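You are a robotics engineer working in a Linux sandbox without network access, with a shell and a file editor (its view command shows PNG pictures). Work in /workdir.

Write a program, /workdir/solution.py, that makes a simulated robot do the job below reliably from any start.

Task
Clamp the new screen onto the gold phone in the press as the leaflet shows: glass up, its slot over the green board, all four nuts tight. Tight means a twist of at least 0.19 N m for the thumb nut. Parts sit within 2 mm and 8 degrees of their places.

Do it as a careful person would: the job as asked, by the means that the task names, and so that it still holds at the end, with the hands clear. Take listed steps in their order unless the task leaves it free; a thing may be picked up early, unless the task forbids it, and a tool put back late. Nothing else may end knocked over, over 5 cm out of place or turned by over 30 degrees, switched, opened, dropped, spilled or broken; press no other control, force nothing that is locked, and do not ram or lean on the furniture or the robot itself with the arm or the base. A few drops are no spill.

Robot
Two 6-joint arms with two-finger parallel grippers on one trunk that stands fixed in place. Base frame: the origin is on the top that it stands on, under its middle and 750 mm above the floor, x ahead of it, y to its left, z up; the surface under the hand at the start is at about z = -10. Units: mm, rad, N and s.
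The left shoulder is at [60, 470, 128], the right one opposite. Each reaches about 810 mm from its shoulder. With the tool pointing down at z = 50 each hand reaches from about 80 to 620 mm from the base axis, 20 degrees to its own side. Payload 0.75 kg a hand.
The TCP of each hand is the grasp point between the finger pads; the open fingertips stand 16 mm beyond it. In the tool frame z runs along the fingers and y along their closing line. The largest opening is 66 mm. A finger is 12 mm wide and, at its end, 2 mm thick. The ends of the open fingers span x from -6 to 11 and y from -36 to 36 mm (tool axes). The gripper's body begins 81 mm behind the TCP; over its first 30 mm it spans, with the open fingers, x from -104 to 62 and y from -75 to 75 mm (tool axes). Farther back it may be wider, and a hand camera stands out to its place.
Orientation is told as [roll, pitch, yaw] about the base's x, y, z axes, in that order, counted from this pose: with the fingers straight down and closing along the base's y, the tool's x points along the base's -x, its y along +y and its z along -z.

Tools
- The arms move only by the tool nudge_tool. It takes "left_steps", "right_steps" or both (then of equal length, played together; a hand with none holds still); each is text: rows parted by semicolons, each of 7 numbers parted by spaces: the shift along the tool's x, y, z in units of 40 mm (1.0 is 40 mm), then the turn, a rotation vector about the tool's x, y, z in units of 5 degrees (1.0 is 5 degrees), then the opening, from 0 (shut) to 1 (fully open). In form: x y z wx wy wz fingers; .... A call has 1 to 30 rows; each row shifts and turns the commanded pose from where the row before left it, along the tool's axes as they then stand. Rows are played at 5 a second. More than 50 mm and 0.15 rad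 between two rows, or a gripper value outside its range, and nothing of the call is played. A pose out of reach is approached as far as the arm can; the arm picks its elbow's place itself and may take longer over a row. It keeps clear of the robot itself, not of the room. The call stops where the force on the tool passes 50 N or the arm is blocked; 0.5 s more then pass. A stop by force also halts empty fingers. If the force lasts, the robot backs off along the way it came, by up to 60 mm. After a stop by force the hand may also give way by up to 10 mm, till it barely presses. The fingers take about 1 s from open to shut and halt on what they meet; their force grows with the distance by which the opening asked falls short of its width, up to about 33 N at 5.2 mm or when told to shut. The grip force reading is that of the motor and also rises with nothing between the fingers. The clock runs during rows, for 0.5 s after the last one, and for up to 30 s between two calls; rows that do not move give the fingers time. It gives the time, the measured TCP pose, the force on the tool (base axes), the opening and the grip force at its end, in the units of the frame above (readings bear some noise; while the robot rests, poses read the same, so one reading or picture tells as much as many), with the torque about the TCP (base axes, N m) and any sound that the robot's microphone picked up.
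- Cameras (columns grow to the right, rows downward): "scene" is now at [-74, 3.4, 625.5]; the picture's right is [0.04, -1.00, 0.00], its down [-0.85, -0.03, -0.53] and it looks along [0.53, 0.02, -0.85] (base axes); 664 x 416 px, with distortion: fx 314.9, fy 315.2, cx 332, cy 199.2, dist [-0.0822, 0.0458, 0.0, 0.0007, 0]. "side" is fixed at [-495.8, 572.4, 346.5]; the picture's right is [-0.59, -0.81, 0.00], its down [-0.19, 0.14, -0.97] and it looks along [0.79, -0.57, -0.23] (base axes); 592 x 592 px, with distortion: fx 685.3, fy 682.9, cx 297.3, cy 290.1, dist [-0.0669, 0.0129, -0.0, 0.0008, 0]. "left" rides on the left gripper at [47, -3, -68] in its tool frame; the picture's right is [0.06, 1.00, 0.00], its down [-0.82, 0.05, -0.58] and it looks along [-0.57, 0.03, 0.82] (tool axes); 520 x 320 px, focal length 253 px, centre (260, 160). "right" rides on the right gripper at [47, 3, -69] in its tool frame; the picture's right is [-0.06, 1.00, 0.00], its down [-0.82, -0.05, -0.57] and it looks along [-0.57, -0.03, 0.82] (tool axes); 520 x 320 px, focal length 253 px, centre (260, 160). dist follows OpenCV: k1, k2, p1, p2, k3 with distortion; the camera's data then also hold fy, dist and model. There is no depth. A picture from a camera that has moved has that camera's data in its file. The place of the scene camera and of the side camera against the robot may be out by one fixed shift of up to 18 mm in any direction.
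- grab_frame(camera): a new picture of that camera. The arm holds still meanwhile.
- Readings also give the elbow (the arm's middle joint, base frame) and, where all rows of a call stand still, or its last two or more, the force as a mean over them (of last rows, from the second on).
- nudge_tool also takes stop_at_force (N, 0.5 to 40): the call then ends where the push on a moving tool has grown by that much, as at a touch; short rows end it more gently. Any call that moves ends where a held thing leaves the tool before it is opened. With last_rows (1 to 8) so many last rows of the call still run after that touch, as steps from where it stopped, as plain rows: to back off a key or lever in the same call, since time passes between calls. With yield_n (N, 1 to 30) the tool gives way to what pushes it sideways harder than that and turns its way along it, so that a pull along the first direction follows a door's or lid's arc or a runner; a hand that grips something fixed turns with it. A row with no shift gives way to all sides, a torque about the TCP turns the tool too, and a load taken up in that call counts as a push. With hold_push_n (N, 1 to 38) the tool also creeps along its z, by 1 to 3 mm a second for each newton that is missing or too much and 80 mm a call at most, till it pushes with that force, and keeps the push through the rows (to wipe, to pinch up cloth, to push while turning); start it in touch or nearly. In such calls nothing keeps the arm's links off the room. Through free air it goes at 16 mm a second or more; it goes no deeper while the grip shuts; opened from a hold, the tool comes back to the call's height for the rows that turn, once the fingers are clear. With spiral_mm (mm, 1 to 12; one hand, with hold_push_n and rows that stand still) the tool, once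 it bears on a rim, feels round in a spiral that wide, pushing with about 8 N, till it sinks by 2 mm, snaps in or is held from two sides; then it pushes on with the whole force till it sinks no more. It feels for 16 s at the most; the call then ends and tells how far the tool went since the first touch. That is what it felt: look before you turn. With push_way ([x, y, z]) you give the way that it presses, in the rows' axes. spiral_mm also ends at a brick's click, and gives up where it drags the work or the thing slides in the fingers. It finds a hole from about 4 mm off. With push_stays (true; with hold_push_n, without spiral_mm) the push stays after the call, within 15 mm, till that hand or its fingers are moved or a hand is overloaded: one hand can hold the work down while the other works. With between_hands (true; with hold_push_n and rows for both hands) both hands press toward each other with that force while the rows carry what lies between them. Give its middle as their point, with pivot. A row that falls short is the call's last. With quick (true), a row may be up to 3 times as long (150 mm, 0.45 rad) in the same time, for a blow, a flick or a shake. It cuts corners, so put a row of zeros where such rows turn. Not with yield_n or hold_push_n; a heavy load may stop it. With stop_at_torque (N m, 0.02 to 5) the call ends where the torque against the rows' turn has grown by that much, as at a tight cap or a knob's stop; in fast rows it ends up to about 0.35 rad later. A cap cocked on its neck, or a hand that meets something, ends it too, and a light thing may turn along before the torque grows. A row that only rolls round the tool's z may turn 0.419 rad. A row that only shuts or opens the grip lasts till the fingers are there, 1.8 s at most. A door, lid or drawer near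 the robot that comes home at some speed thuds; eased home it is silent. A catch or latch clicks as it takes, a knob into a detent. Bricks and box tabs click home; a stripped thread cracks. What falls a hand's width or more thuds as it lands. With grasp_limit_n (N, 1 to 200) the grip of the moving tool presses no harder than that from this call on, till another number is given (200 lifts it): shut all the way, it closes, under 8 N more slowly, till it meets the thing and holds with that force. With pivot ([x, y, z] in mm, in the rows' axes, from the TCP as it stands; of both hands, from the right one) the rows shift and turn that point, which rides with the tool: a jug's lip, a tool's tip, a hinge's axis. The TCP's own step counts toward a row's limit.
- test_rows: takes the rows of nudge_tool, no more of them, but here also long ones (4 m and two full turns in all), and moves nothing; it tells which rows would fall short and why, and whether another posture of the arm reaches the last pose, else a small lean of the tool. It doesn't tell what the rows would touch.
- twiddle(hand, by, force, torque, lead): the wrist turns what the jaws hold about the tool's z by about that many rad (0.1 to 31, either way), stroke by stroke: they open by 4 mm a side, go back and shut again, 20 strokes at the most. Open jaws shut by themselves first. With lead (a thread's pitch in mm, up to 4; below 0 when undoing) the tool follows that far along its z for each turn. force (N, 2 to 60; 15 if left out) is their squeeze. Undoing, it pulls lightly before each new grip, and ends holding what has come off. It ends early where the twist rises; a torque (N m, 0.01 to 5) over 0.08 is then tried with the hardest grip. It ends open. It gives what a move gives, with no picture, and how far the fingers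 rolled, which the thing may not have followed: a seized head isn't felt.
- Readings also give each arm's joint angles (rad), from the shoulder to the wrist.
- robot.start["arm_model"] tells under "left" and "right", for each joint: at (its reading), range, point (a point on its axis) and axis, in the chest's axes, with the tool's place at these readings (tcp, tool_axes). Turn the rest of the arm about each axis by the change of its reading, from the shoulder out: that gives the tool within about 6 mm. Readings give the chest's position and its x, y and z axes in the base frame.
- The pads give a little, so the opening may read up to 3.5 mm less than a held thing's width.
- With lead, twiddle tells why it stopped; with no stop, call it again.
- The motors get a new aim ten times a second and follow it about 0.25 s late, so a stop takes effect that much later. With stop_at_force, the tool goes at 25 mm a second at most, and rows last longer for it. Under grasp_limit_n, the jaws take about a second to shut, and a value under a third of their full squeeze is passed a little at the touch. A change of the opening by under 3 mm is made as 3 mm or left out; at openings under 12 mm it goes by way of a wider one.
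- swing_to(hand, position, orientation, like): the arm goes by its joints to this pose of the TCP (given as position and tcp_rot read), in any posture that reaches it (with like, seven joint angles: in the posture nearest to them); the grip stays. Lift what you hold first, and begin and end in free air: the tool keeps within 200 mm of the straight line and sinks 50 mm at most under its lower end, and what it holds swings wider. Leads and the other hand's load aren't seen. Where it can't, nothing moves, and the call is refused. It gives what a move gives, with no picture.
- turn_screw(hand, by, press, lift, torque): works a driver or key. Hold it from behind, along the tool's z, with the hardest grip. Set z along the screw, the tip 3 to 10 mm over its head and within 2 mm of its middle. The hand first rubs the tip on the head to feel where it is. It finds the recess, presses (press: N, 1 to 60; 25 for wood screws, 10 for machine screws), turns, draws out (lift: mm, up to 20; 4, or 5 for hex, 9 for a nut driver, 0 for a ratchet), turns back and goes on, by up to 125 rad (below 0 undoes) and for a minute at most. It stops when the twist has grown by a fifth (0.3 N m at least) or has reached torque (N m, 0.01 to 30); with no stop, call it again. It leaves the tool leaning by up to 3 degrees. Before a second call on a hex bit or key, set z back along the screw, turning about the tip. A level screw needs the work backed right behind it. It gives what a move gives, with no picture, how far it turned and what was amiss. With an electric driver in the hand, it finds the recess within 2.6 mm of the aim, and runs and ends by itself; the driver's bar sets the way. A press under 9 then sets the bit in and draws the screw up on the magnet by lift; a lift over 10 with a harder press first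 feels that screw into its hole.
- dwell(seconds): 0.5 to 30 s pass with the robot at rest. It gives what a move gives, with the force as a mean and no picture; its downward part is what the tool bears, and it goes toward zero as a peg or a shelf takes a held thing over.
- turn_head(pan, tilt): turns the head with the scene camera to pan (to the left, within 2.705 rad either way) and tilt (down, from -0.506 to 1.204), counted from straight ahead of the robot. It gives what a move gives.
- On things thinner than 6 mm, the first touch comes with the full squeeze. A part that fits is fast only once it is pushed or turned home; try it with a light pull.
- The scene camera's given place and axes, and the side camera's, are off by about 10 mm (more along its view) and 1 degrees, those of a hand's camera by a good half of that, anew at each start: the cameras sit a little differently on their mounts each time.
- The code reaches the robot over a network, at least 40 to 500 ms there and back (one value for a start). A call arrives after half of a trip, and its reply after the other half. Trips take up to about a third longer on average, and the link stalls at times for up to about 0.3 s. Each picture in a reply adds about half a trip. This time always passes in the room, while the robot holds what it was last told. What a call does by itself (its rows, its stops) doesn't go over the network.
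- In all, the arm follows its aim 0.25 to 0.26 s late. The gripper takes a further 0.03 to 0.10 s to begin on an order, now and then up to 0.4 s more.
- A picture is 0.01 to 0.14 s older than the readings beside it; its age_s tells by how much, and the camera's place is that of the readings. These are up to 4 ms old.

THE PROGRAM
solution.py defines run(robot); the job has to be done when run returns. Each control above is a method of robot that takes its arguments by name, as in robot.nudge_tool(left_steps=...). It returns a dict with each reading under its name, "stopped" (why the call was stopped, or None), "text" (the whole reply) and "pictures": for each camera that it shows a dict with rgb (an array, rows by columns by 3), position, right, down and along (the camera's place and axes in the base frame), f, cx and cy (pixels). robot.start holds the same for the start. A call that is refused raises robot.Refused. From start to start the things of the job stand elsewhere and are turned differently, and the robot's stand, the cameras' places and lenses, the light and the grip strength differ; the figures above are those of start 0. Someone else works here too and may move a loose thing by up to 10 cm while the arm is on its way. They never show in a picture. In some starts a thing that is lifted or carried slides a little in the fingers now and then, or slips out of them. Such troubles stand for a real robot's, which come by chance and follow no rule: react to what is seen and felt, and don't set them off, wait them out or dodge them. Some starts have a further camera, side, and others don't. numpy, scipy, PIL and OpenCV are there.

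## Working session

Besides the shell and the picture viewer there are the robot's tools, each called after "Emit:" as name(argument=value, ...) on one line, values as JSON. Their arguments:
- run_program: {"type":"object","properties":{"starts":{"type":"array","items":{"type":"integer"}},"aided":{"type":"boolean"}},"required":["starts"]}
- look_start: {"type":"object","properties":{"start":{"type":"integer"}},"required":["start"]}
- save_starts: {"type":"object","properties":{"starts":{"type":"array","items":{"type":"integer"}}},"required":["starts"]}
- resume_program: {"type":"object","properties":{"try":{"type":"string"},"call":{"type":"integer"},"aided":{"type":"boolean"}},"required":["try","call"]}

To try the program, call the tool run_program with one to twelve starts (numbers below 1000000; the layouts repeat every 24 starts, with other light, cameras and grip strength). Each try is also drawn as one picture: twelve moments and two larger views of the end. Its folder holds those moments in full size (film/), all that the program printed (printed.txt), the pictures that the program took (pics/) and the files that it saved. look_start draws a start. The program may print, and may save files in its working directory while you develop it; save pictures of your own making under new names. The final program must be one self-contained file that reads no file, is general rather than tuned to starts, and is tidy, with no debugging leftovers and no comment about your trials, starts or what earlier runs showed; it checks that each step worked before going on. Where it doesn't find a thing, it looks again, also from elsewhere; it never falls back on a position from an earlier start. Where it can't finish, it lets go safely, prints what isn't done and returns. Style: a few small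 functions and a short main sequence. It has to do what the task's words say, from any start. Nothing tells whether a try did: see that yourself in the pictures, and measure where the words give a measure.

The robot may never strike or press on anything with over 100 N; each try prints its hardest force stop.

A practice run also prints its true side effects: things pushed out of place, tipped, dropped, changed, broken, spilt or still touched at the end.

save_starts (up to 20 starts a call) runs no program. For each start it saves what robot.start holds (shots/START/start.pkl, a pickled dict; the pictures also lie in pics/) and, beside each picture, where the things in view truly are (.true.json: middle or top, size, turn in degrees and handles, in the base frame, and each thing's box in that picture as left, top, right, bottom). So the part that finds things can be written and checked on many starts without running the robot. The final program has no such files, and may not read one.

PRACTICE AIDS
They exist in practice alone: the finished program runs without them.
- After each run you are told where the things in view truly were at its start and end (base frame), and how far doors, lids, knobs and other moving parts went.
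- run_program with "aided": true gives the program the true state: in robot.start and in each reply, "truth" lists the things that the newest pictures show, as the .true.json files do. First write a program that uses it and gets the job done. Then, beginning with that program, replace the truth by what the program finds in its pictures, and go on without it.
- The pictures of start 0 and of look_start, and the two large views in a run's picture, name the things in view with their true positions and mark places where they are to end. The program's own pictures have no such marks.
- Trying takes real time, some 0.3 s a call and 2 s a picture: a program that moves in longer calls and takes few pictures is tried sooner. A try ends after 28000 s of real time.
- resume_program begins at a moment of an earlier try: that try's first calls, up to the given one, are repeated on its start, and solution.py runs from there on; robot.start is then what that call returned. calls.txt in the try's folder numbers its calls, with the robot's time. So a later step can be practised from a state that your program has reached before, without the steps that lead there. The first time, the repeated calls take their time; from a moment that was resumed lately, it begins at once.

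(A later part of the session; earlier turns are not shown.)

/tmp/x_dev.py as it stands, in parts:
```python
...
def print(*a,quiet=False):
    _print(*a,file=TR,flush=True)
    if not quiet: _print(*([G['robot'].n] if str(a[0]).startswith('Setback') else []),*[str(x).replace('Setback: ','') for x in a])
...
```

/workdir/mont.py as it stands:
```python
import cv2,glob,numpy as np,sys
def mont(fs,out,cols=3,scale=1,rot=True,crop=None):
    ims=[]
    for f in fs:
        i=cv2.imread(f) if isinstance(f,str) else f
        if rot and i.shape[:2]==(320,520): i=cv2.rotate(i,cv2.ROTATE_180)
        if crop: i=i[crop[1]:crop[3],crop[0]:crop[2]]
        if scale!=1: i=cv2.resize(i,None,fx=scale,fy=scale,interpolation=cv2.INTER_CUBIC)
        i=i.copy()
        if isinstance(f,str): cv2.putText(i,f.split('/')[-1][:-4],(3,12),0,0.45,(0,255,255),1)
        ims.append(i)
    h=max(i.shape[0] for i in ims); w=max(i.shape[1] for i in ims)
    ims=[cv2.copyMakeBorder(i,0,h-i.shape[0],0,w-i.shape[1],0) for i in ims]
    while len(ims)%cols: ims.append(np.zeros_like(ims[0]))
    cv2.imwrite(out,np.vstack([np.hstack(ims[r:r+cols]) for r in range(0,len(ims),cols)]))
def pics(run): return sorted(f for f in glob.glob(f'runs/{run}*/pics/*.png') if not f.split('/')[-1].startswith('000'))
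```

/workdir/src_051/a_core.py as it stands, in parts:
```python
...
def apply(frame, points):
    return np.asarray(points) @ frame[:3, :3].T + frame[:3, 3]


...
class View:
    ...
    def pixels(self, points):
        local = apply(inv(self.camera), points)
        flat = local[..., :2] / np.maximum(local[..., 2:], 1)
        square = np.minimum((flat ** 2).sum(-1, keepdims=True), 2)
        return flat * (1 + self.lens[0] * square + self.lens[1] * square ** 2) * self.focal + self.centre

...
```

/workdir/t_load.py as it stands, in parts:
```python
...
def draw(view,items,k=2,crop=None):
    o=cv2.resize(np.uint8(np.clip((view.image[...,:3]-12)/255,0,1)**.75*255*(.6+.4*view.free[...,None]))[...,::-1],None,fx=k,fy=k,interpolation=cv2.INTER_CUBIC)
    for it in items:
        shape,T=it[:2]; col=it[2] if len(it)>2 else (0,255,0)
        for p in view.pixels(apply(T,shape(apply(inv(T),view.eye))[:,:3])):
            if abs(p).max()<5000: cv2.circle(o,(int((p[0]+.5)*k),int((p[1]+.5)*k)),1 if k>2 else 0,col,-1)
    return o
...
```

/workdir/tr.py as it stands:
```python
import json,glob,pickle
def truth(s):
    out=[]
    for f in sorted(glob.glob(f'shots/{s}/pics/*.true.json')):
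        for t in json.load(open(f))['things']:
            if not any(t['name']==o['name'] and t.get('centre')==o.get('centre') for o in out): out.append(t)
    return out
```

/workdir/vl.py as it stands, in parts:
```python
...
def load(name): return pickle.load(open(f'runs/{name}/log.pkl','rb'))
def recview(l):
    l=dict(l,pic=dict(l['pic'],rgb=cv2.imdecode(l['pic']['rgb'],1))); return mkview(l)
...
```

```bash
cd /workdir && cat vl.py x_off.py t76.py vc.py | cut -c1-260
```

```text
# python vl.py RUN_START n0 n1 [cols] [k]: views of a log with their fits
from t_load import *
import sys
def load(name): return pickle.load(open(f'runs/{name}/log.pkl','rb'))
def recview(l):
    l=dict(l,pic=dict(l['pic'],rgb=cv2.imdecode(l['pic']['rgb'],1))); return mkview(l)
def show(l,scale,k=1):
    v=recview(l); o=draw(v,[(scaled(kind,scale),F,(0,255,0) if q else (0,0,255)) for kind,F,q in l['fits']],k)
    o=cv2.rotate(o,cv2.ROTATE_180); cv2.putText(o,'%d %s %s'%(l['n'],l['by'],' '.join('%s%.2f'%(f[0][:3],f[2] or 0) for f in l['fits'])),(3,14),0,.5,(0,255,255),1); return o
if __name__=='__main__':
    D=load(sys.argv[1]); a=sys.argv[2:]
    sel=[int(x) for x in a[0].split(',')] if ',' in a[0] or '-' not in a[0] else range(int(a[0].split('-')[0]),int(a[0].split('-')[1])+1)
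    k=float(a[2]) if len(a)>2 else 1
    mont([show(l,D['scale'],k) for l in D['log'] if l['n'] in sel],'v/a.png',int(a[1]) if len(a)>1 else 3,rot=False)
def restore(S,g):
    class R:
        start=S['start']
        def test_rows(s,**k): return dict(text='')
    src=open('/workdir/x_dev.py').read(); i=src.index('def restore'); j=src.index('STATES=[]')
    exec(src[i:j],g); return g['restore'](S,R())
# offline: replay survey views through update() and plan.  t76.py RUN a b part
from vl import *
import x_off
def go(r,a,b_,part,pic=None):
    D=load(r); S=[s for s in D['states'] if s['n']<=a][-1] if D['states'][0]['n']<=a else D['states'][0]; b=x_off.restore(S,globals()); b.seen=[]
    F0=max((x for x in D['states'][1]['seen'] if x[0]=='screen'),key=lambda x:x[2])[1]; b.cradle=[Thing('cradle',b.scale,at_height(F0,b.table))]*(S['n']>100); t0=time.time(); n=0
    for l in D['log']:
        if a<=l['n']<=b_ and l['by'] in('survey','find_press'):
            for k,F,q in l['fits']:
                if k=='press': b.press.frame=F
            b.update(recview(l)); n+=1
    print(r,'%.1fs/view'%((time.time()-t0)/n),' '.join('%s%.2f%s'%(t.kind[:3],t.quality,'/'*int(aslant(t.frame))) for t in b.loose() if t.kind in SLABS),len(b.loose()),'aslant',[(t.kind,round(float(t.quality),2)) for t in b.seen if t.kind in SLABS and aslant(t
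    if part:
        t=b.loose(part)[0]; print('  ',t.frame[:3,3]-(0,0,b.table),Rotation.from_matrix(t.frame[:3,:3]).as_euler('xyz',degrees=True),'low',t.points()[:,2].min()-b.table)
        g=b.press.frame@free_seats(b,part); m=next_move(b,[t],g); print('  ',m.arm.name,m.style,m.cost,m.goals is g)
if __name__=='__main__':
    for x in sys.argv[1:]:
        x=x.split(':'); go(x[0],int(x[1]),int(x[2]),x[3] if len(x)>3 else None)
# python vc.py cols k half kind RUN:n,n ... : crops round the last fit of a kind
from vl import *
out=[]; k=float(sys.argv[2]); h=int(sys.argv[3])
for a in sys.argv[5:]:
    r,ns=a.split(':'); D=load(r); sel=[]
    for x in ns.split(','): sel+=list(range(int(x.split('-')[0]),int(x.split('-')[-1])+1))
    for l in D['log']:
        if l['n'] in sel:
            f=[F for kind,F,q in l['fits'] if kind==sys.argv[4]]
            if not f: continue
            v=recview(l); o=draw(v,[],k)
            c=(v.pixels(apply(f[-1],[(0,0,30 if sys.argv[4]=='press' else 5)]))[0]+.5)*k
            o=cv2.rotate(cv2.getRectSubPix(o,(int(2*h*k),int(2*h*k)),tuple(map(float,c))),cv2.ROTATE_180); cv2.putText(o,'%s %d'%(r.split('start')[1],l['n']),(3,14),0,.5,(0,255,255),1); out.append(o)
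mont(out,'v/a.png',int(sys.argv[1]),rot=False)
```

```bash
cd /workdir && cat t_load.py | cut -c1-220; cat > t83.py <<'E'
# crops round world points in all views that show them: RUN:a:b:x,y ...
from vl import *
out=[]
for a in sys.argv[1:]:
    r,n0,n1,p=a.split(':'); D=load(r); p=np.array([*map(float,p.split(',')),D['states'][0]['rest']['table']+6]); c=[]
    for l in D['log']:
        if int(n0)<=l['n']<=int(n1):
            cam=l['hand']@l['mount']; q=apply(inv(cam),p)
            if q[2]>0 and abs(q[0]/q[2])<.95 and abs(q[1]/q[2])<.58: c.append((norm(q),l))
    for d,l in sorted(c,key=lambda x:x[0])[:4]:
        v=recview(l); k=4; o=draw(v,[],k); u=(v.pixels(p[None])[0]+.5)*k
        o=cv2.rotate(cv2.getRectSubPix(o,(240,240),tuple(map(float,u))),cv2.ROTATE_180); cv2.putText(o,'%s %d d%.0f'%(r.split('start')[1],l['n'],d),(3,14),0,.5,(0,255,255),1); out.append(o)
mont(out,'v/a.png',8,rot=False)
E
rm -f v/a.png; python3 t83.py 051_start55:356:410:389,-316 051_start55:356:410:181,-13 051_start55:356:410:185,-164 051_start96:404:720:469,-64 051_start63:437:520:79,-33 051_start49:335:352:197,-161 051_start96:404:1750:312,-216 051_start55:1800:2540:237,349 
```

```text
import glob
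exec(''.join(open(f).read() for f in sorted(glob.glob('/workdir/src/*.py'))))
import pickle,time
from mont import mont
np.set_printoptions(suppress=True,precision=2,linewidth=170)
def draw(view,items,k=2,crop=None):
    o=cv2.resize(np.uint8(np.clip((view.image[...,:3]-12)/255,0,1)**.75*255*(.6+.4*view.free[...,None]))[...,::-1],None,fx=k,fy=k,interpolation=cv2.INTER_CUBIC)
    for it in items:
        shape,T=it[:2]; col=it[2] if len(it)>2 else (0,255,0)
        for p in view.pixels(apply(T,shape(apply(inv(T),view.eye))[:,:3])):
            if abs(p).max()<5000: cv2.circle(o,(int((p[0]+.5)*k),int((p[1]+.5)*k)),1 if k>2 else 0,col,-1)
    return o
import json
def loadpic(f):
    j=json.load(open(f[:-4]+'.json')); j['rgb']=cv2.imread(f)[...,::-1]; return j
def mkview(l):
    return View(l['pic'],l['hand']@l['mount'],[apply(l['hand'],p) for p in finger_bodies(l['width'])])
def rect(v,F,w,h,k=3,grid=20):
    X,Y=np.meshgrid(np.arange(-w,w,1/k),np.arange(h,-h,-1/k))
    im=np.uint8(np.clip(v.read(v.image[...,:3].copy(),v.pixels(apply(F,np.stack([X,Y,0*X],-1))))-12,0,255))[...,::-1].copy()
    for x in range(-(w//grid)*grid,w,grid):
        for y in range(-(h//grid)*grid,h,grid): cv2.circle(im,(int((x+w)*k),int((h-y)*k)),1+(x==0 and y==0),(255,0,0),-1)
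    return im
```

View /workdir/v/a.png

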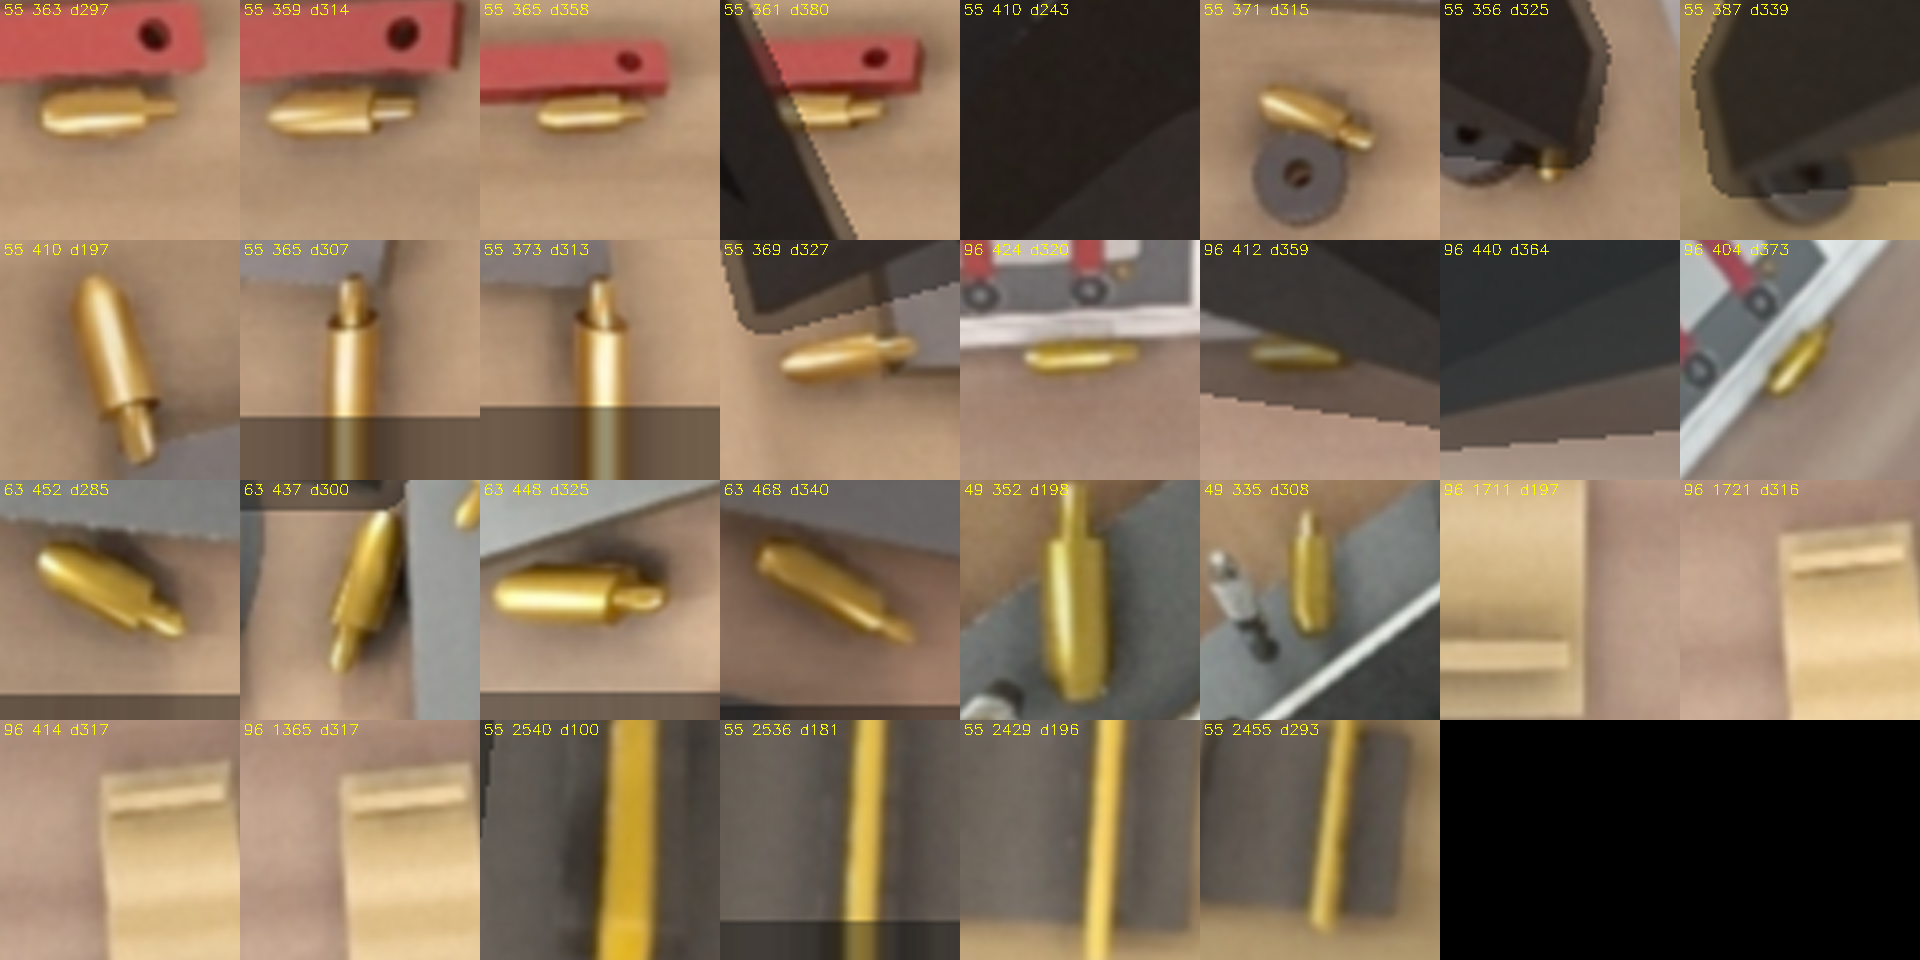

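```bash
cd /workdir; for s in 50 110; do echo == $s; cut -c1-130 runs/051_start$s/printed.txt | head -24; done
```

```text
== 50
301 the peg does not lie on its seat.
  STOCK 305 4 -> 0
379 the peg is not in the hand.
451 the fingers do not get round the peg.
490 the peg is not in the hand.
   601 toppled peg [305.  -0.] q0.67 right (0.6, 0) cost 7.8 RELAY [165. 140.]
   667 toppled peg [233. -46.] q0.60 right (-0.15, 0) cost 5.8 RELAY [146.4 140. ]
715 the fingers do not get round the peg.
779 the peg has turned in the fingers.
   873 toppled peg [404.  41.] q0.76 right (0.6, 0) cost 8.1 RELAY [235. 140.]
   1035 toppled peg [171. 149.] q0.79 left (0, 0) cost 3.0 RELAY [291.9  13.1]
   1616 toppled peg [171. 149.] q0.71 left (0, 0) cost 2.4 RELAY [251.4 140. ]
1618 the peg cannot be brought to the press.
   1678 toppled peg [171. 148.] q0.72 right (0.72, 0) cost 10.9 RELAY [235. 140.]
   1733 toppled peg [108.   3.] q0.81 left (-0.15, 0) cost 12.1 RELAY [146.4 140. ]
   1834 toppled peg [164. 147.] q0.84 left (0.6, 0) cost 10.7 RELAY [235. 140.]
   1900 toppled peg [334.  21.] q0.80 left (0, 0) cost 2.1 RELAY [146.4 140. ]
   1961 toppled peg [164. 139.] q0.85 left (0.6, 0) cost 8.6 RELAY [235. 140.]
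   2022 toppled peg [ 277. -156.] q0.73 right (0.72, 0) cost 6.1 RELAY [165. 140.]
2045 the peg cannot be brought to the press.
   2135 toppled peg [390. -51.] q0.81 right (0, 0) cost 8.6 RELAY [146.4 140. ]
   2163 toppled peg [166. 147.] q0.72 left (0.6, 0) cost 7.7 RELAY [235. 140.]
2173 the fingers do not get round the peg.
   2181 toppled peg [165. 147.] q0.84 left (0.6, 0) cost 11.9 RELAY [235. 140.]
== 110
   247 toppled peg [272.  26.] q0.64 right (-0.45, 0) cost 11.9 RELAY [ 375.  -124.1]
259 the fingers do not get round the peg.
   264 toppled peg [270.  26.] q0.66 left (-0.72, 0) cost 14.8 RELAY [375.  -85.9]
274 the fingers do not get round the peg.
   281 toppled peg [270.  26.] q0.58 left (-0.72, 0) cost 15.4 RELAY [375.  -85.9]
   354 toppled peg [ 371. -108.] q0.70 right (-0.3, 0) cost 6.3 RELAY [ 145.9 -175. ]
   385 toppled peg [ 372. -109.] q0.69 right (-0.3, 0) cost 5.4 RELAY [ 178.5 -188.5]
   459 toppled peg [ 157. -184.] q0.72 right (0.6, 0) cost 8.0 RELAY [ 375. -105.]
484 the peg cannot be brought to the press.
  STOCK 780 9 -> 8
954 no grasp takes a peg to its place.
  STOCK 959 8 -> 9
   !! note 1667 2 (row 2: the arm would meet the robot's body; short by 0.0 mm and 0.0 rad)
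   !! stopped 1668  row 1 (left hand): the arm was blocked (hand on something outside); the command
1668 the right arm was stopped: stopped in row 1 (left hand): the arm was blocked (hand on something outside); the commanded pose 
   !! stopped 1669  row 1 (left hand): the arm was blocked (hand on something outside); the command
1825 a pose is out of the left arm's reach.
1838 a pose is out of the left arm's reach.
1851 a pose is out of the left arm's reach.
1865 a pose is out of the left arm's reach.
1879 a pose is out of the left arm's reach.
1892 a pose is out of the left arm's reach.
1906 a pose is out of the left arm's reach.
1920 a pose is out of the left arm's reach.
```

```bash
cd /workdir && tail -5 runs/051_start50/printed.txt | cut -c1-150; echo; cut -c1-140 runs/051_start51/printed.txt | head -30; grep -n "HOLD" runs/051_start51/trace.txt | head; python3 - <<'E'
import pickle
D=pickle.load(open('runs/051_start51/log.pkl','rb')); print([s['n'] for s in D['states']][-14:], D['states'][-1]['press'][:2].round(2), D['scale'])
E
```

```text
3471 no grasp takes a peg to its place.
3628 no grasp takes a peg to its place.
Stopping, since a step failed again and again.
Not done: a peg is not in its place; a phone is not in its place; a screen is not in its place; a pad is not in its place; a plate is not in its place
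end: fitted 4 call 3631 t 3696 cpu 1148 pe1.8

   601 pad [ 158. -329.] q0.89 right (-0.3, 18) cost 7.2 RELAY [375.  35.]
   !! note 1216 3 (row 3: the arm would meet the robot's body; short by 8.0 mm and 0.0 rad)
   !! note 1217 1 (row 1: the arm would meet the robot's body; short by 0.0 mm and 0.0 rad)
1217 the hand does not bear on the press.
   !! note 1218 1 (row 1: the arm would meet the robot's body; short by 0.0 mm and 0.0 rad)
   !! note 1296  (row 7: the arm would meet the robot's body; short by 4.0 mm and 0.07 rad)
   !! note 1297 1 (row 1: the arm would meet the robot's body; short by 3.0 mm and 0.0 rad)
   !! note 1298 row 2: the arm would meet the robot's body; short by 19.0 mm and 0.017 rad)
   !! note 1299 1 (row 1: the arm would meet the robot's body; short by 0.0 mm and 0.0 rad)
1299 the hand does not bear on the press.
   !! note 1300 2 (row 2: the arm would meet the robot's body; short by 0.0 mm and 0.0 rad)
1300 a pose is out of the right arm's reach.
   !! note 1314 1 (row 1: the arm would meet the robot's body; short by 0.0 mm and 0.0 rad)
1314 the hand does not bear on the press.
   !! note 1315 1 (row 1: the arm would meet the robot's body; short by 0.0 mm and 0.0 rad)
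   !! note 1328 3 (row 3: the arm would meet the robot's body; short by 3.0 mm and 0.0 rad)
   !! note 1329 1 (row 1: the arm would meet the robot's body; short by 0.0 mm and 0.0 rad)
1329 the hand does not bear on the press.
   !! note 1330 2 (row 2: the arm would meet the robot's body; short by 0.0 mm and 0.0 rad)
   !! note 1345 1 (row 1: the arm would meet the robot's body; short by 0.0 mm and 0.0 rad)
   !! stopped 1346  row 3 (right hand): the arm was blocked (hand on something outside); the comman
1346 the left arm was stopped: stopped in row 3 (right hand): the arm was blocked (hand on something outside); the commanded pose is now the
   !! stopped 1347  row 1 (right hand): the arm was blocked (hand on something outside); the comman
   !! note 1365 1 (row 1: the arm would meet the robot's body; short by 0.0 mm and 0.0 rad)
1365 the hand does not bear on the press.
   !! note 1383 3 (row 3: the arm would meet the robot's body; short by 0.0 mm and 0.0 rad)
   !! stopped 1384  row 1 (right hand): the arm was blocked (hand on something outside); the comman
1384 the left arm was stopped: stopped in row 1 (right hand): the arm was blocked (hand on something outside); the commanded pose is now the
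   !! note 1405 1 (row 1: the arm would meet the robot's body; short by 0.0 mm and 0.0 rad)
1405 the hand does not bear on the press.
827:      1088 HOLD right [301.8  26.5   9.9] [-0.  -0.8  0.6] 20.5 t 1297 1342.8
881:      1148 HOLD right [301.8  26.5   9.9] [-0.  -0.8  0.6] 20.5 t 1535 1436.5
957:      1229 HOLD right [301.   26.2   9.2] [ 0.5 -0.3  0.8] 23.6 t 1837 1586.4
1074:      1345 HOLD right [154.  102.7   8.4] [-0.6  0.   0.8] 7.2 t 2211 1824.9
1113:      1383 HOLD right [154.  106.9   8.8] [-0.6 -0.   0.8] 14.9 t 2282 1914.0
[986, 1013, 1048, 1083, 1148, 1206, 1223, 1288, 1305, 1320, 1335, 1355, 1371, 1393] [[ 1.0000e+00  6.0000e-02  0.0000e+00  2.2771e+02]
 [-6.0000e-02  1.0000e+00  0.0000e+00  7.6780e+01]] 0.9761318138282807
```

```bash
cd /workdir && grep "HOLD" runs/051_start110/trace.txt | cut -c1-120; ./tt 051_start110 1655 1675 | cut -c1-130; cat tc.py t64.py | cut -c1-250
```

```text
      1353 HOLD left [224.  -60.   14.1] [-0.2  0.4  0.9] 21.5 t 2134 2419.8
      1422 HOLD left [222.7 -59.1  14.6] [-0.5  0.3  0.8] 21.1 t 2455 2558.5
      1491 HOLD left [309.9 -49.9  15.5] [-0.   0.8  0.6] 20.0 t 2830 2714.8
      1543 HOLD left [309.9 -49.9  15.5] [-0.   0.8  0.6] 20.0 t 3161 2815.5
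      1597 HOLD left [309.9 -49.9  15.5] [-0.   0.8  0.6] 20.0 t 3514 2921.1
      1623 HOLD left [309.9 -49.9  15.5] [-0.   0.8  0.6] 20.0 t 3649 2961.6
      1667 HOLD left [222.2 -55.8  14.6] [-0.5  0.3  0.8] 8.9 t 4003 3040.9
      1689 HOLD left [222.6 -58.8  14.5] [-0.5  0.3  0.8] 21.2 t 4114 3094.2
      1713 HOLD left [222.6 -58.8  14.5] [-0.5  0.3  0.8] 21.2 t 4384 3135.0
      1752 HOLD left [222.6 -58.8  14.5] [-0.5  0.3  0.8] 21.2 t 4693 3201.0
      1779 HOLD left [222.6 -58.8  14.5] [-0.5  0.3  0.8] 21.2 t 4931 3249.1
      1817 HOLD left [220.4 -59.4  76.8] [-0.5  0.3  0.8] -4.0 t 5222 3315.5
      1824 HOLD right [ 313.  -203.4   14.3] [ 0.5 -0.3  0.8] 22.4 t 5246 3340.1
      1832 HOLD left [297.3 401.  187.6] [0. 0. 1.] 2.6 t 5320 3366.5
      1837 HOLD right [ 315.6 -203.2   14.2] [ 0.5 -0.3  0.8] 22.5 t 5335 3381.9
      1845 HOLD left [298.8 400.4 186.2] [0. 0. 1.] 1.6 t 5411 3408.3
      1850 HOLD right [ 317.8 -197.9   14.2] [ 0.4 -0.7  0.6] 23.8 t 5430 3424.2
      1858 HOLD left [296.9 401.  184.7] [0. 0. 1.] 2.2 t 5511 3451.2
      1864 HOLD right [ 315.3 -201.4   14.2] [ 0.3 -0.5  0.8] 24.2 t 5532 3471.5
      1873 HOLD left [295.9 401.9 190.4] [-0.  0.  1.] 2.1 t 5611 3502.5
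      1878 HOLD right [ 316.6 -201.6   14.2] [ 0.3 -0.5  0.8] 24.3 t 5628 3520.1
      1886 HOLD left [295.  400.  189.1] [0. 0. 1.] 2.3 t 5703 3548.7
      1891 HOLD right [ 317.4 -200.    13.6] [-0.  -0.4  0.9] 23.5 t 5719 3566.1
      1899 HOLD left [295.7 401.4 186.2] [-0.  0.  1.] 2.0 t 5796 3594.7
      1905 HOLD right [ 315.8 -201.5   14.1] [ 0.3 -0.5  0.8] 23.0 t 5812 3615.1
      1914 HOLD left [292.6 401.4 187.9] [-0.  0.  1.] 2.4 t 5888 3646.1
      1919 HOLD right [ 316.8 -200.5   13.6] [-0.  -0.4  0.9] 24.2 t 5902 3663.7
 1664 move z110.0 [ 2.9 3.2 -0.8 0.2 -0.9 0.4] F [ 0.4 -1.3 3.2]
 1665 move z48.7 [-0.7 -0.1 0.5 -0.1 0.3 -0.2] F [-0.6 -1.2 3.2]
 1666 hold_down z13.7 [ 0.3 -0.3 1.2 -0.3 -0.1 -0.2] F [-0.5 -1.1 4.5]
 !! note 1667 2 (row 2: the arm would meet the robot's body; short by 0.0 mm and 0.0 rad)
 1667 HOLD left [222.2 -55.8 14.6] [-0.5 0.3 0.8] 8.9 t 4003 3040.9
 !! stopped 1668 row 1 (left hand): the arm was blocked (hand on something outside); the command
 1668 move z110.0 [ -18. -308.9 79.4 0.5 0.9 -56.1] F [ 0.2 -0.4 0.5]
 TROUBLE 1668 move
Setback: the right arm was stopped: stopped in row 1 (left hand): the arm was blocked (hand on something outside); the commanded p
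 !! stopped 1669 row 1 (left hand): the arm was blocked (hand on something outside); the command
 1669 grip 49.0 0.1
 1670 move z189.4 [-0. -0.1 0. -0. 0. -0. ] F [0.6 0.1 0.3]
 1671 move z190.0 [-1.3 -0.9 -2.1 -0. 0.4 -0.1] F [-6. -2.8 -4. ]
 1673 move z84.9 [ 0.3 1.7 -5.9 0.1 -0. 0.4] F [ 0.8 -0.9 -5.3]
 1675 move z190.0 [ 1.2 -2.5 -4.3 -1.5 0.9 -0.7] F [-3.9 0.8 -3.2]
# python tc.py RUN a b : readings of calls
from vl import *
D=load(sys.argv[1])
for n,k,a,o in D['calls']:
    if int(sys.argv[2])<=n<=int(sys.argv[3]) and k=='nudge_tool':
        h='left' if 'left_steps' in a else 'right'
        print(n,h[0],*o[h+'_position'],'|',*np.degrees(o[h+'_tcp_rot']).round(1),'|',*o[h+'_wrist_force'],'|',*o[h+'_wrist_torque'],'|',o[h+'_width'],o[h+'_grasp_force'],*[l for l in o['text'].split('\n') if 'heard' in l],*[v if 'steps' not in k else
from vl import *
import glob
for r in sys.argv[1:]:
  D=load(r); print(r)
  for n,k,a,o in D['calls']:
    if k=='nudge_tool' and a.get('push_stays'):
        h='left' if 'left_steps' in a else 'right'
        R=Rotation.from_euler('xyz',o[h+'_tcp_rot']).as_matrix()
        print(' ',n,h[0],'up',R[:,2].round(1),'x',R[:,0].round(1),'F',np.round(o[h+'_wrist_force']),'T',np.round(o[h+'_wrist_torque'],1))
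```

```bash
cd /workdir && cat t71.py | cut -c1-300; python3 - <<'E'
import pickle
D=pickle.load(open('runs/051_start51/log.pkl','rb'))
for n,k,a,o in D['calls']:
    if 1206<n<=1219 or 1288<n<=1300:
        h='left' if 'left_steps' in a else 'right'
        if k=='test_rows': print(n,h,o['text'][:260].replace('\n',' | '))
        elif k=='nudge_tool': print(n,h,o[h+'_position'],o[h+'_tcp_rot'],o[h+'_joint angles'],o[h+'_wrist_force'],[l for l in o['text'].split('\n') if 'body' in l],[x for x in a if 'steps' not in x])
E
```

```text
# poses that test_rows was asked about
from vl import *
D=load(sys.argv[1]); last={}
for n,k,a,o in D['calls']:
    if k=='nudge_tool': last=o
    if int(sys.argv[2])<=n<=int(sys.argv[3]) and k=='test_rows':
        h='left' if 'left_steps' in a else 'right'
        T=pose(last[h+'_position'],Rotation.from_euler('xyz',last[h+'_tcp_rot']).as_rotvec())@pose(turn=(0,pi,0))
        for r in a[h+'_steps'].split(';'):
            r=np.array(r.split(),float); T=T@pose(r[:3]*40,np.radians(r[3:6]*5))
        print(n,h[0],T[:3,3].round(1),Rotation.from_matrix((T@pose(turn=(0,pi,0)))[:3,:3]).as_euler('xyz',degrees=True).round(),o['text'][:110].replace('hand would fall short','').replace("the arm would meet the robot's",''))
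1207 left [297.8, 389.6, 202.4] [-0.098, -0.004, 0.018] [0.253, -0.375, 0.0, 2.039, 0.094, 1.45, 0.258] [1.8, -1.5, -2.3] [] []
1208 right [309.0, 10.2, 21.2] [0.705, 0.573, -0.59] [0.927, 0.504, 0.0, 1.855, 1.555, 0.464, 0.37] [-2.5, -3.6, 10.2] [] ['hold_push_n', 'push_way']
1209 right [306.0, 9.1, 79.4] [0.695, 0.574, -0.585] [0.927, 0.377, 0.0, 1.824, 1.234, 0.503, 0.724] [-0.9, -0.1, -6.1] [] []
1210 right right hand would fall short: row 2, 3, 4, 5 (row 2: the arm would meet the robot's body; short by 93.0 mm and 0.017 rad; no clear posture reaches the last pose from here; it does with the tool turned by [0.122, 0.175, 0.14] rad about the base axes)
1211 right right hand would fall short: row 1, 2, 3, 4, 5 (row 1: joint 4 at its end (1 is at the shoulder); short by 141.0 mm and 2.182 rad; another posture of the arm reaches the last pose)
1212 right right hand would fall short: row 1, 2, 3, 4, 5 (row 1: joint 4 at its end (1 is at the shoulder); short by 141.0 mm and 2.182 rad; another posture of the arm reaches the last pose)
1213 right [208.0, 68.7, 118.9] [-0.218, -0.262, 1.272] [1.391, 0.579, 0.0, 1.122, -0.264, 1.216, 0.211] [-2.1, -14.9, -2.4] [] []
1214 right [153.1, 102.0, 115.6] [-0.492, 0.45, 2.226] [1.62, 0.934, 0.0, 0.586, -0.656, 1.658, -0.768] [0.8, -21.9, -2.3] [] []
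1215 right [150.5, 101.3, 53.2] [-0.48, 0.445, 2.236] [1.621, 0.946, 0.0, 0.766, -0.642, 1.504, -0.656] [1.1, 4.1, 3.3] [] []
1216 right [148.3, 100.7, 27.1] [-0.484, 0.445, 2.238] [1.627, 0.967, 0.0, 0.815, -0.649, 1.449, -0.613] [0.4, 3.6, 3.8] ["right hand out of reach, approached as far as the arm can: row 3 (row 3: the arm would meet the robot's body; short by 8.0 mm and 0.0 rad)"] []
1217 right [148.2, 100.2, 25.1] [-0.482, 0.448, 2.237] [1.627, 0.97, 0.0, 0.815, -0.649, 1.449, -0.611] [0.5, 0.2, 3.4] ["right hand out of reach, approached as far as the arm can: row 1 (row 1: the arm would meet the robot's body; short by 0.0 mm and 0.0 rad)"] ['hold_push_n', 'push_way', 'push_stays']
1218 right [147.8, 101.3, 22.9] [-0.483, 0.445, 2.238] [1.627, 0.974, 0.0, 0.815, -0.649, 1.443, -0.607] [0.3, 3.6, 3.0] ["right hand out of reach, approached as far as the arm can: row 1 (row 1: the arm would meet the robot's body; short by 0.0 mm and 0.0 rad)"] ['hold_push_n', 'push_way']
1219 right [147.4, 101.1, 96.7] [-0.483, 0.448, 2.239] [1.628, 0.922, 0.0, 0.67, -0.644, 1.604, -0.728] [0.6, -1.2, -5.1] [] []
1289 left [289.4, 362.8, 198.7] [-0.101, 0.014, 0.096] [0.361, -0.368, 0.0, 2.044, 0.098, 1.435, 0.445] [5.9, -3.8, 2.7] [] []
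1290 left [297.2, 393.0, 202.0] [-0.103, 0.004, 0.025] [0.234, -0.374, 0.0, 2.039, 0.101, 1.456, 0.248] [-0.6, -1.7, -4.1] [] []
1291 right [314.8, 21.2, 23.4] [-0.183, 0.658, -0.855] [0.866, 0.894, 0.0, 0.984, 0.681, 1.421, 1.496] [0.7, -0.6, 5.7] [] ['hold_push_n', 'push_way']
1292 right [315.4, 22.7, 94.6] [-0.176, 0.658, -0.844] [0.867, 0.826, 0.0, 0.869, 0.67, 1.562, 1.606] [0.6, -0.7, -4.9] [] []
1293 right right hand would fall short: row 1, 2, 3, 4, 5 (row 1: the arm is stretched; short by 155.0 mm and 2.234 rad; no clear posture reaches the last pose from here; it does with the tool turned by [0.122, 0.175, 0.14] rad about the base axes)
1294 right right hand would fall short: row 1, 2, 3, 4, 5 (row 1: the arm is stretched; short by 155.0 mm and 2.234 rad; no clear posture reaches the last pose from here; it does with the tool turned by [0.122, 0.175, 0.14] rad about the base axes)
1295 right [174.0, 92.2, 116.2] [-0.56, -0.201, 1.197] [1.566, 0.883, 0.0, 0.656, -0.59, 1.632, 0.396] [0.3, -12.7, -1.5] [] []
1296 right [152.2, 102.6, 111.9] [-0.806, -0.04, 1.495] [1.66, 0.962, 0.0, 0.611, -0.803, 1.662, 0.143] [2.4, -22.0, -2.2] ["right hand out of reach, approached as far as the arm can: row 7 (row 7: the arm would meet the robot's body; short by 4.0 mm and 0.07 rad)"] []
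1297 right [152.7, 102.7, 110.4] [-0.808, -0.038, 1.499] [1.66, 0.962, 0.0, 0.616, -0.805, 1.656, 0.145] [1.3, -4.9, 0.5] ["right hand out of reach, approached as far as the arm can: row 1 (row 1: the arm would meet the robot's body; short by 3.0 mm and 0.0 rad)"] []
1298 right [152.8, 102.6, 110.5] [-0.81, -0.039, 1.497] [1.66, 0.962, 0.0, 0.616, -0.805, 1.658, 0.145] [1.3, -7.1, -0.6] ["right hand out of reach, approached as far as the arm can: row 2 (row 2: the arm would meet the robot's body; short by 19.0 mm and 0.017 rad)"] []
1299 right [152.8, 102.6, 110.5] [-0.81, -0.039, 1.497] [1.66, 0.962, 0.0, 0.616, -0.805, 1.658, 0.145] [1.5, -7.1, -0.2] ["right hand out of reach, approached as far as the arm can: row 1 (row 1: the arm would meet the robot's body; short by 0.0 mm and 0.0 rad)"] ['hold_push_n', 'push_way', 'push_stays']
1300 right [150.7, 103.1, 110.2] [-0.808, -0.04, 1.501] [1.663, 0.963, 0.0, 0.618, -0.805, 1.655, 0.147] [0.6, 3.2, 4.1] ["right hand out of reach, approached as far as the arm can: row 2 (row 2: the arm would meet the robot's body; short by 0.0 mm and 0.0 rad)"] ['hold_push_n', 'push_way']
```

```bash
cd /workdir && python3 - <<'E'
import pickle,re,glob
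from collections import Counter
D=pickle.load(open('runs/051_start110/log.pkl','rb'))
print([(s['n'],s['press'][:2,3].round().tolist(),round(57.3*__import__('math').atan2(s['press'][1,0],s['press'][0,0]))) for s in D['states']][-20:-6])
for n,k,a,o in D['calls']:
    if 1812<n<=1822 and k=='test_rows': print(n,o['text'][:200].replace('\n',' | '))
C=Counter()
for s in (55,63,110,51):
  for n,k,a,o in pickle.load(open('runs/051_start%d/log.pkl'%s,'rb'))['calls']:
    if k=='test_rows': C[re.sub(r'[\d.-]+','#',o['text'].split(';')[0])[:110]]+=1
    elif 'out of reach' in o.get('text',''): 
        l=[l for l in o['text'].split('\n') if 'out of reach' in l][0]
        if len(l.split('(')[0])>85: C[l[:130]]+=1
for k,v in C.most_common(24): print(v,k)
E
grep TIGHT runs/051_start110/trace.txt; cat t52.py | cut -c1-240
```

```text
[(1308, [278.0, -118.0], 101), (1342, [279.0, -118.0], 101), (1410, [276.0, -122.0], 98), (1481, [274.0, -125.0], 97), (1543, [275.0, -125.0], 97), (1597, [273.0, -124.0], 96), (1623, [273.0, -124.0], 96), (1649, [272.0, -124.0], 96), (1677, [273.0, -124.0], 96), (1713, [272.0, -126.0], 95), (1752, [270.0, -128.0], 94), (1779, [268.0, -130.0], 92), (1814, [268.0, -130.0], 92), (1832, [268.0, -130.0], 92)]
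1818 every row is in reach
5315 every row is in reach
480 left hand would fall short: row #, #, #, #, # (row #: joint # at its end (# is at the shoulder)
384 right hand would fall short: row #, #, #, #, # (row #: joint # at its end (# is at the shoulder)
38 right hand would fall short: row #, #, #, #, # (row #: the arm would meet the robot's body
31 right hand would fall short: row #, #, #, # (row #: the arm would meet the robot's body
19 left hand would fall short: row #, #, #, # (row #: the arm would meet the robot's body
16 right hand would fall short: row # (row #: the arm would meet the robot's body
16 right hand would fall short: row #, # (row #: the arm would meet the robot's body
14 left hand would fall short: row # (row #: the arm would meet the robot's body
11 right hand would fall short: row #, #, # (row #: the arm would meet the robot's body
9 right hand would fall short: row #, #, #, #, # (row #: the arm would meet the other arm
8 left hand would fall short: row #, # (row #: the arm would meet the robot's body
6 left hand would fall short: row # (row #: the arm would meet the other arm
5 left hand would fall short: row #, #, #, #, # (row #: the arm would meet the other arm
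5 left hand would fall short: row #, #, # (row #: the arm would meet the robot's body
2 left hand would fall short: row # (row #: the arm can't take that pose from this posture
2 right hand would fall short: row #, #, #, # (row #: the arm would meet the other arm
2 left hand would fall short: row #, #, #, #, # (row #: the arm would meet the robot's body
2 right hand would fall short: row #, #, #, #, # (row #: the arm is stretched
1 left hand would fall short: row #, # (row #: the arm would meet the other arm
      1620 TIGHT False [-29.7  46. ] 2.8 yaw 95.6
      1646 TIGHT False [29.7 46. ] 2.6 yaw 95.5
      1710 TIGHT False [-29.7 -46. ] 2.8 yaw 95.3
      1748 TIGHT False [ 29.7 -46. ] 4.7 yaw 94.6
      1776 TIGHT False [-29.7 -46. ] 5.3 yaw 93.6
      1811 TIGHT False [-29.7  46. ] 5.9 yaw 91.6
# smoke test of the nut phase with a fake robot
from t26 import *
import t_load
g=Arm.forward.__globals__
def send(s,rows,aim,options):
    s.joints=aim.copy(); s.lead=np.zeros(6); s.width=max(s.opening,25); s.stopped=None; s.support=12*('hold_push_n' in options); N[0]+=1; s.torque=(np.random.choice([.1]*25+[.7]) if len(rows)<5 and s.opening==0 else 0)+.7*(N[0]>500 and s.op
    if 'hold_push_n' in options: s.joints=s.posture(at_height(s.hand,b.table+DECK))
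N=[0]; Arm.send=send; Arm.snap=Arm.look=lambda s:None; Thing.refit=lambda *a:1; Bench.take_stock=lambda *a:print('stock')
for st in range(0,24,3):
    b=bench(st); b.seen=[]; b.fitted=[(p,sized(s,b.scale)) for p in SEATS for s in SEATS[p]]; b.active=b.arms[0]; b.robot.Refused=KeyError; N[0]=0
    g['Bench']=lambda r:b; t0=time.time(); run(b.robot); g['Bench']=Bench; print(st,N,time.time()-t0)
```

```bash
cd /workdir; head -22 t26.py | cut -c1-260; grep -c TIGHT runs/051_start67/trace.txt; grep TIGHT runs/051_start67/trace.txt | head -44 | awk '{printf "%s %s %s%s %s y%s | ", $1,$3,$4,$5,$(NF-2),$NF} END{print ""}'; tail -3 runs/051_start67/printed.txt | cut -c1-400; for s in 69 71; do tail -1 runs/051_start$s/printed.txt; done
```

```text
# offline planner check on all layouts from the truth
from t_load import *
from tr import truth
import sys
def bench(st):
    T=truth(st); p=[t for t in T if t['name']=='press base'][0]; s=p['size'][0]/180
    b=Bench.__new__(Bench); b.scale=s; b.table=p['foot_top_z'][0]; b.press=Thing('press',s,level((*p['centre'][:2],b.table),np.radians(p['yaw']))); b.seen=[];b.fitted=[];b.active=b.load=b.holder=None;b.cradle=[];b.doubted=[];b.tight=[];b.setbacks=b.play=0
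    class R:
        start=pickle.load(open(f'shots/{st}/start.pkl','rb'))
        def test_rows(s,**k): R.tests+=1; return dict(text='')
        tests=0
        def turn_head(s,**k): pass
        def grab_frame(s,camera): return s.start
    b.robot=R(); b.arms=[Arm(b.robot,'right'),Arm(b.robot,'left')]; b.corner,b.leaflet=pickle.load(open('rooms.pkl','rb'))[st]
    if st==3: b.corner=level((700,-660,b.table),-.09); b.leaflet=pose((38,-10,0))@b.leaflet
    b.leaflet=Thing('leaflet',s,b.leaflet)
    for t in T:
        k=[k for k in COUNTS if k in t['name'].split()]
        if k and 'centre' in t:
            x=Thing('toppled peg' if k[0]=='peg' and t.get('tilt',0)>45 else k[0],s,level((*t['centre'][:2],t['centre'][2]-5.8*s if t.get('tilt',0)>45 else t['foot_top_z'][0]),np.radians(t['yaw']+90*(k[0]=='bar')))); x.quality=1; b.seen.append(x)
    return b
if __name__=='__main__':
52
2488 False [-28.8-44.7] 2.2 y86.9 | 2514 False [-28.844.7] 2.8 y86.8 | 2549 False [28.844.7] 2.7 y86.9 | 2580 False [28.8 4.9 y87.1 | 2609 False [28.844.7] 5.5 y87.0 | 2642 False [-28.844.7] 5.4 y86.9 | 2684 False [-28.8-44.7] 7.6 y86.9 | 2710 False [-28.844.7] 8.2 y86.7 | 2746 False [28.844.7] 8.2 y86.9 | 2800 False [28.8 10.3 y87.1 | 2853 False [28.844.7] 12.6 y88.3 | 2890 False [-28.844.7] 11.1 y88.0 | 2936 False [-28.8-44.7] 12.8 y88.1 | 2969 False [-28.844.7] 13.7 y88.0 | 3023 True [28.8 14.2 y88.2 | 3067 True [28.844.7] 15.0 y89.3 | 3121 False [-28.844.7] 16.3 y89.0 | 3173 True [-28.8-44.7] 14.6 y89.0 | 3220 True [-28.844.7] 18.1 y89.1 | 3293 True [-28.8-44.7] 19.0 y89.0 | 3350 True [28.8 16.0 y89.0 | 3391 False [28.844.7] 17.5 y89.0 | 3424 False [28.844.7] 20.1 y88.9 | 3468 True [28.844.7] 22.4 y88.9 | 3514 True [28.8 18.4 y88.7 | 3575 False [-28.8-44.7] 22.0 y88.6 | 3624 True [-28.844.7]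 20.7 y88.6 | 3671 True [-28.8-44.7] 24.0 y88.6 | 3732 True [28.8 20.9 y88.8 | 3793 True [-28.844.7] 23.2 y88.6 | 3846 True [28.844.7] 24.6 y88.5 | 3906 True [28.8 24.8 y88.7 | 3983 True [-28.8-44.7] 27.4 y88.5 | 4045 False [-28.844.7] 26.5 y88.5 | 4093 True [-28.844.7] 28.5 y88.6 | 4136 True [28.844.7] 27.0 y88.5 | 4185 True [28.8 26.4 y88.7 | 4243 True [-28.8-44.7] 29.5 y88.4 | 4300 True [28.8 28.6 y88.6 | 4344 True [28.844.7] 29.8 y88.5 | 4402 True [-28.844.7] 30.7 y88.5 | 4451 True [-28.8-44.7] 31.9 y88.3 | 4507 True [28.8 30.5 y88.4 | 4556 False [28.844.7] 32.9 y88.3 | 
Stopping, since a step failed again and again.
Not done: the nuts are not all tight.
end: fitted 20 call 5112 t 17858 cpu 373 pa1.6 pl2.3 ba2.2 nu1.4 nu1.4 T14:48 T15:18 T15:31 T18:28 T19:36 T16:22 T22:34 T18:31 T21:17 T24:30 T21:43 T23:15 T25:34 T25:40 T27:36 T28:40 T27:21 T26:24 T30:34 T29:33 T30:39 T31:17 T32:17 T31:38 T40:22 T33:36 T34:13 T33:31 T36:12 T35:22
end: fitted 20 call 1553 t 5791 cpu 114 ph1.4 pa2.2 pl1.3 T8:56 T8:45 T7:64 T8:42 T8:52 T8:51 T8:50
end: fitted 20 call 1463 t 4386 cpu 107 pa1.5 pl1.3 ba1.3 ba2.3 wa1.3 wa1.8 wa1.2 nu1.4 T4:43 T4:65 T4:37 T4:66 T4:47 T4:59 T5:56
```

```bash
cd /workdir && cat t70.py | cut -c1-250; python3 - <<'E'
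import re
cur=[];out=''
for l in open('runs/051_start67/trace.txt'):
    p=l.split()
    if len(p)<2 or not p[0].isdigit(): continue
    n=int(p[0])
    if not 2740<n<3470: continue
    if p[1]=='swivel': cur.append('%d'%(100*float(p[6])-10))
    elif p[1]=='turn' and cur: out+=' ['+' '.join(cur)+']'; cur=[]
    elif p[1]=='TIGHT': print(n,out,'['+' '.join(cur)+']',*p[2:6]); cur=[]; out=''
E
grep -c . runs/051_start67/printed.txt; head -12 runs/051_start67/printed.txt | cut -c1-120
```

```text
# per nut: grips as angle/peak twist (w = hand walked off)
import sys,re,numpy as np
for r in sys.argv[1:]:
    nuts={}; grips=[]; T=[0,0]; cur=None
    for l in open('runs/%s/trace.txt'%r):
        w=l.replace('[',' ').replace(']',' ').split()
        if len(w)<2: continue
        if w[1]=='turn': T.append(float(w[6])); cur=None
        if w[1]=='swivel':
            if cur is None: cur=[]; grips.append(cur)
            cur.append((float(w[2]),float(w[6])-(T[-1]-T[-2])/2,float(w[10]),float(w[11])))
        if w[1]=='TIGHT':
            G=[np.array(g) for g in grips]; grips=[]
            nuts.setdefault((w[3][0]=='-',w[4][0]=='-'),[]).append(' '.join('%.1f/%.0f'%(g[:,0].sum(),100*g[:,1].max()) for g in G)+('T' if w[2]=='True' else ''))
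    print(r)
    for k,v in nuts.items(): print('  ',' | '.join(v))
2746  [0 1 4 7 4 -2] False [28.8 44.7] 8.2
2800  [4 1 1 8 0 -2 1 4] [3 -4 2 3 0 2] False [ 28.8 -44.7]
2853  [1 8 5 4 8] [6 7 10 9] [11 14 14 10 14] False [28.8 44.7] 12.6
2890  [-2 5 3 7 6 8 0 3] False [-28.8 44.7] 11.1
2936  [-1 3 3 4 1 6 6 9 8 12 17 14 15 18 17 17 37] False [-28.8 -44.7] 12.8
2969  [7 9 15 9 18 20 24 30 34 24 35 39 34] False [-28.8 44.7] 13.7
3023  [2 5 5 7 2 3] [10 16 22 28 33 27 16 47] True [ 28.8 -44.7]
3067  [16 14 36] [32 20 9 30 21] [34 14 32 35 18] True [28.8 44.7] 15.0
3121  [9 31] [13 44] [15 36 24 11 29 18 33 37] False [-28.8 44.7] 16.3
3173  [15 40] [16 35] [16 41 26 18 31] True [-28.8 -44.7] 14.6
3220  [17 39] [20 18 40] [18 18 33 28] True [-28.8 44.7] 18.1
3293  [18 32 33] [14 32 23 34 39 24] [13 38 31] [18 37 17 28] [13 38 24 11 36] True [-28.8 -44.7] 19.0
3350  [13 29 18] [17 34 36] [11 37 22] True [ 28.8 -44.7]
3391  [33 18 16 40] [30 20 12 22 13 29 21 10 25] False [28.8 44.7] 17.5
3424  [30 20 12 28] [30 17 29 26 18 16 23 14 37] False [28.8 44.7] 20.1
3468  [21 17 33] [28 21 1 24] [27 21 15 34] True [28.8 44.7] 22.4
17
121 the peg has turned in the fingers.
   426 toppled peg [333.   7.] q0.71 left (0.6, 0) cost 9.8 RELAY [340. -70.]
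874 a pose is out of the left arm's reach.
1190 a pose is out of the left arm's reach.
   1533 phone [  44. -122.] q0.81 right (0.3, 0) cost 3.7 RELAY [ 375. -140.]
   1855 bar [  89. -333.] q0.85 right (0.72, 35) cost 16.8 RELAY [340. -70.]
4962 a nut does not get tight.
4983 a nut does not get tight.
5002 a nut does not get tight.
5023 a nut does not get tight.
5044 a nut does not get tight.
5065 a nut does not get tight.
```

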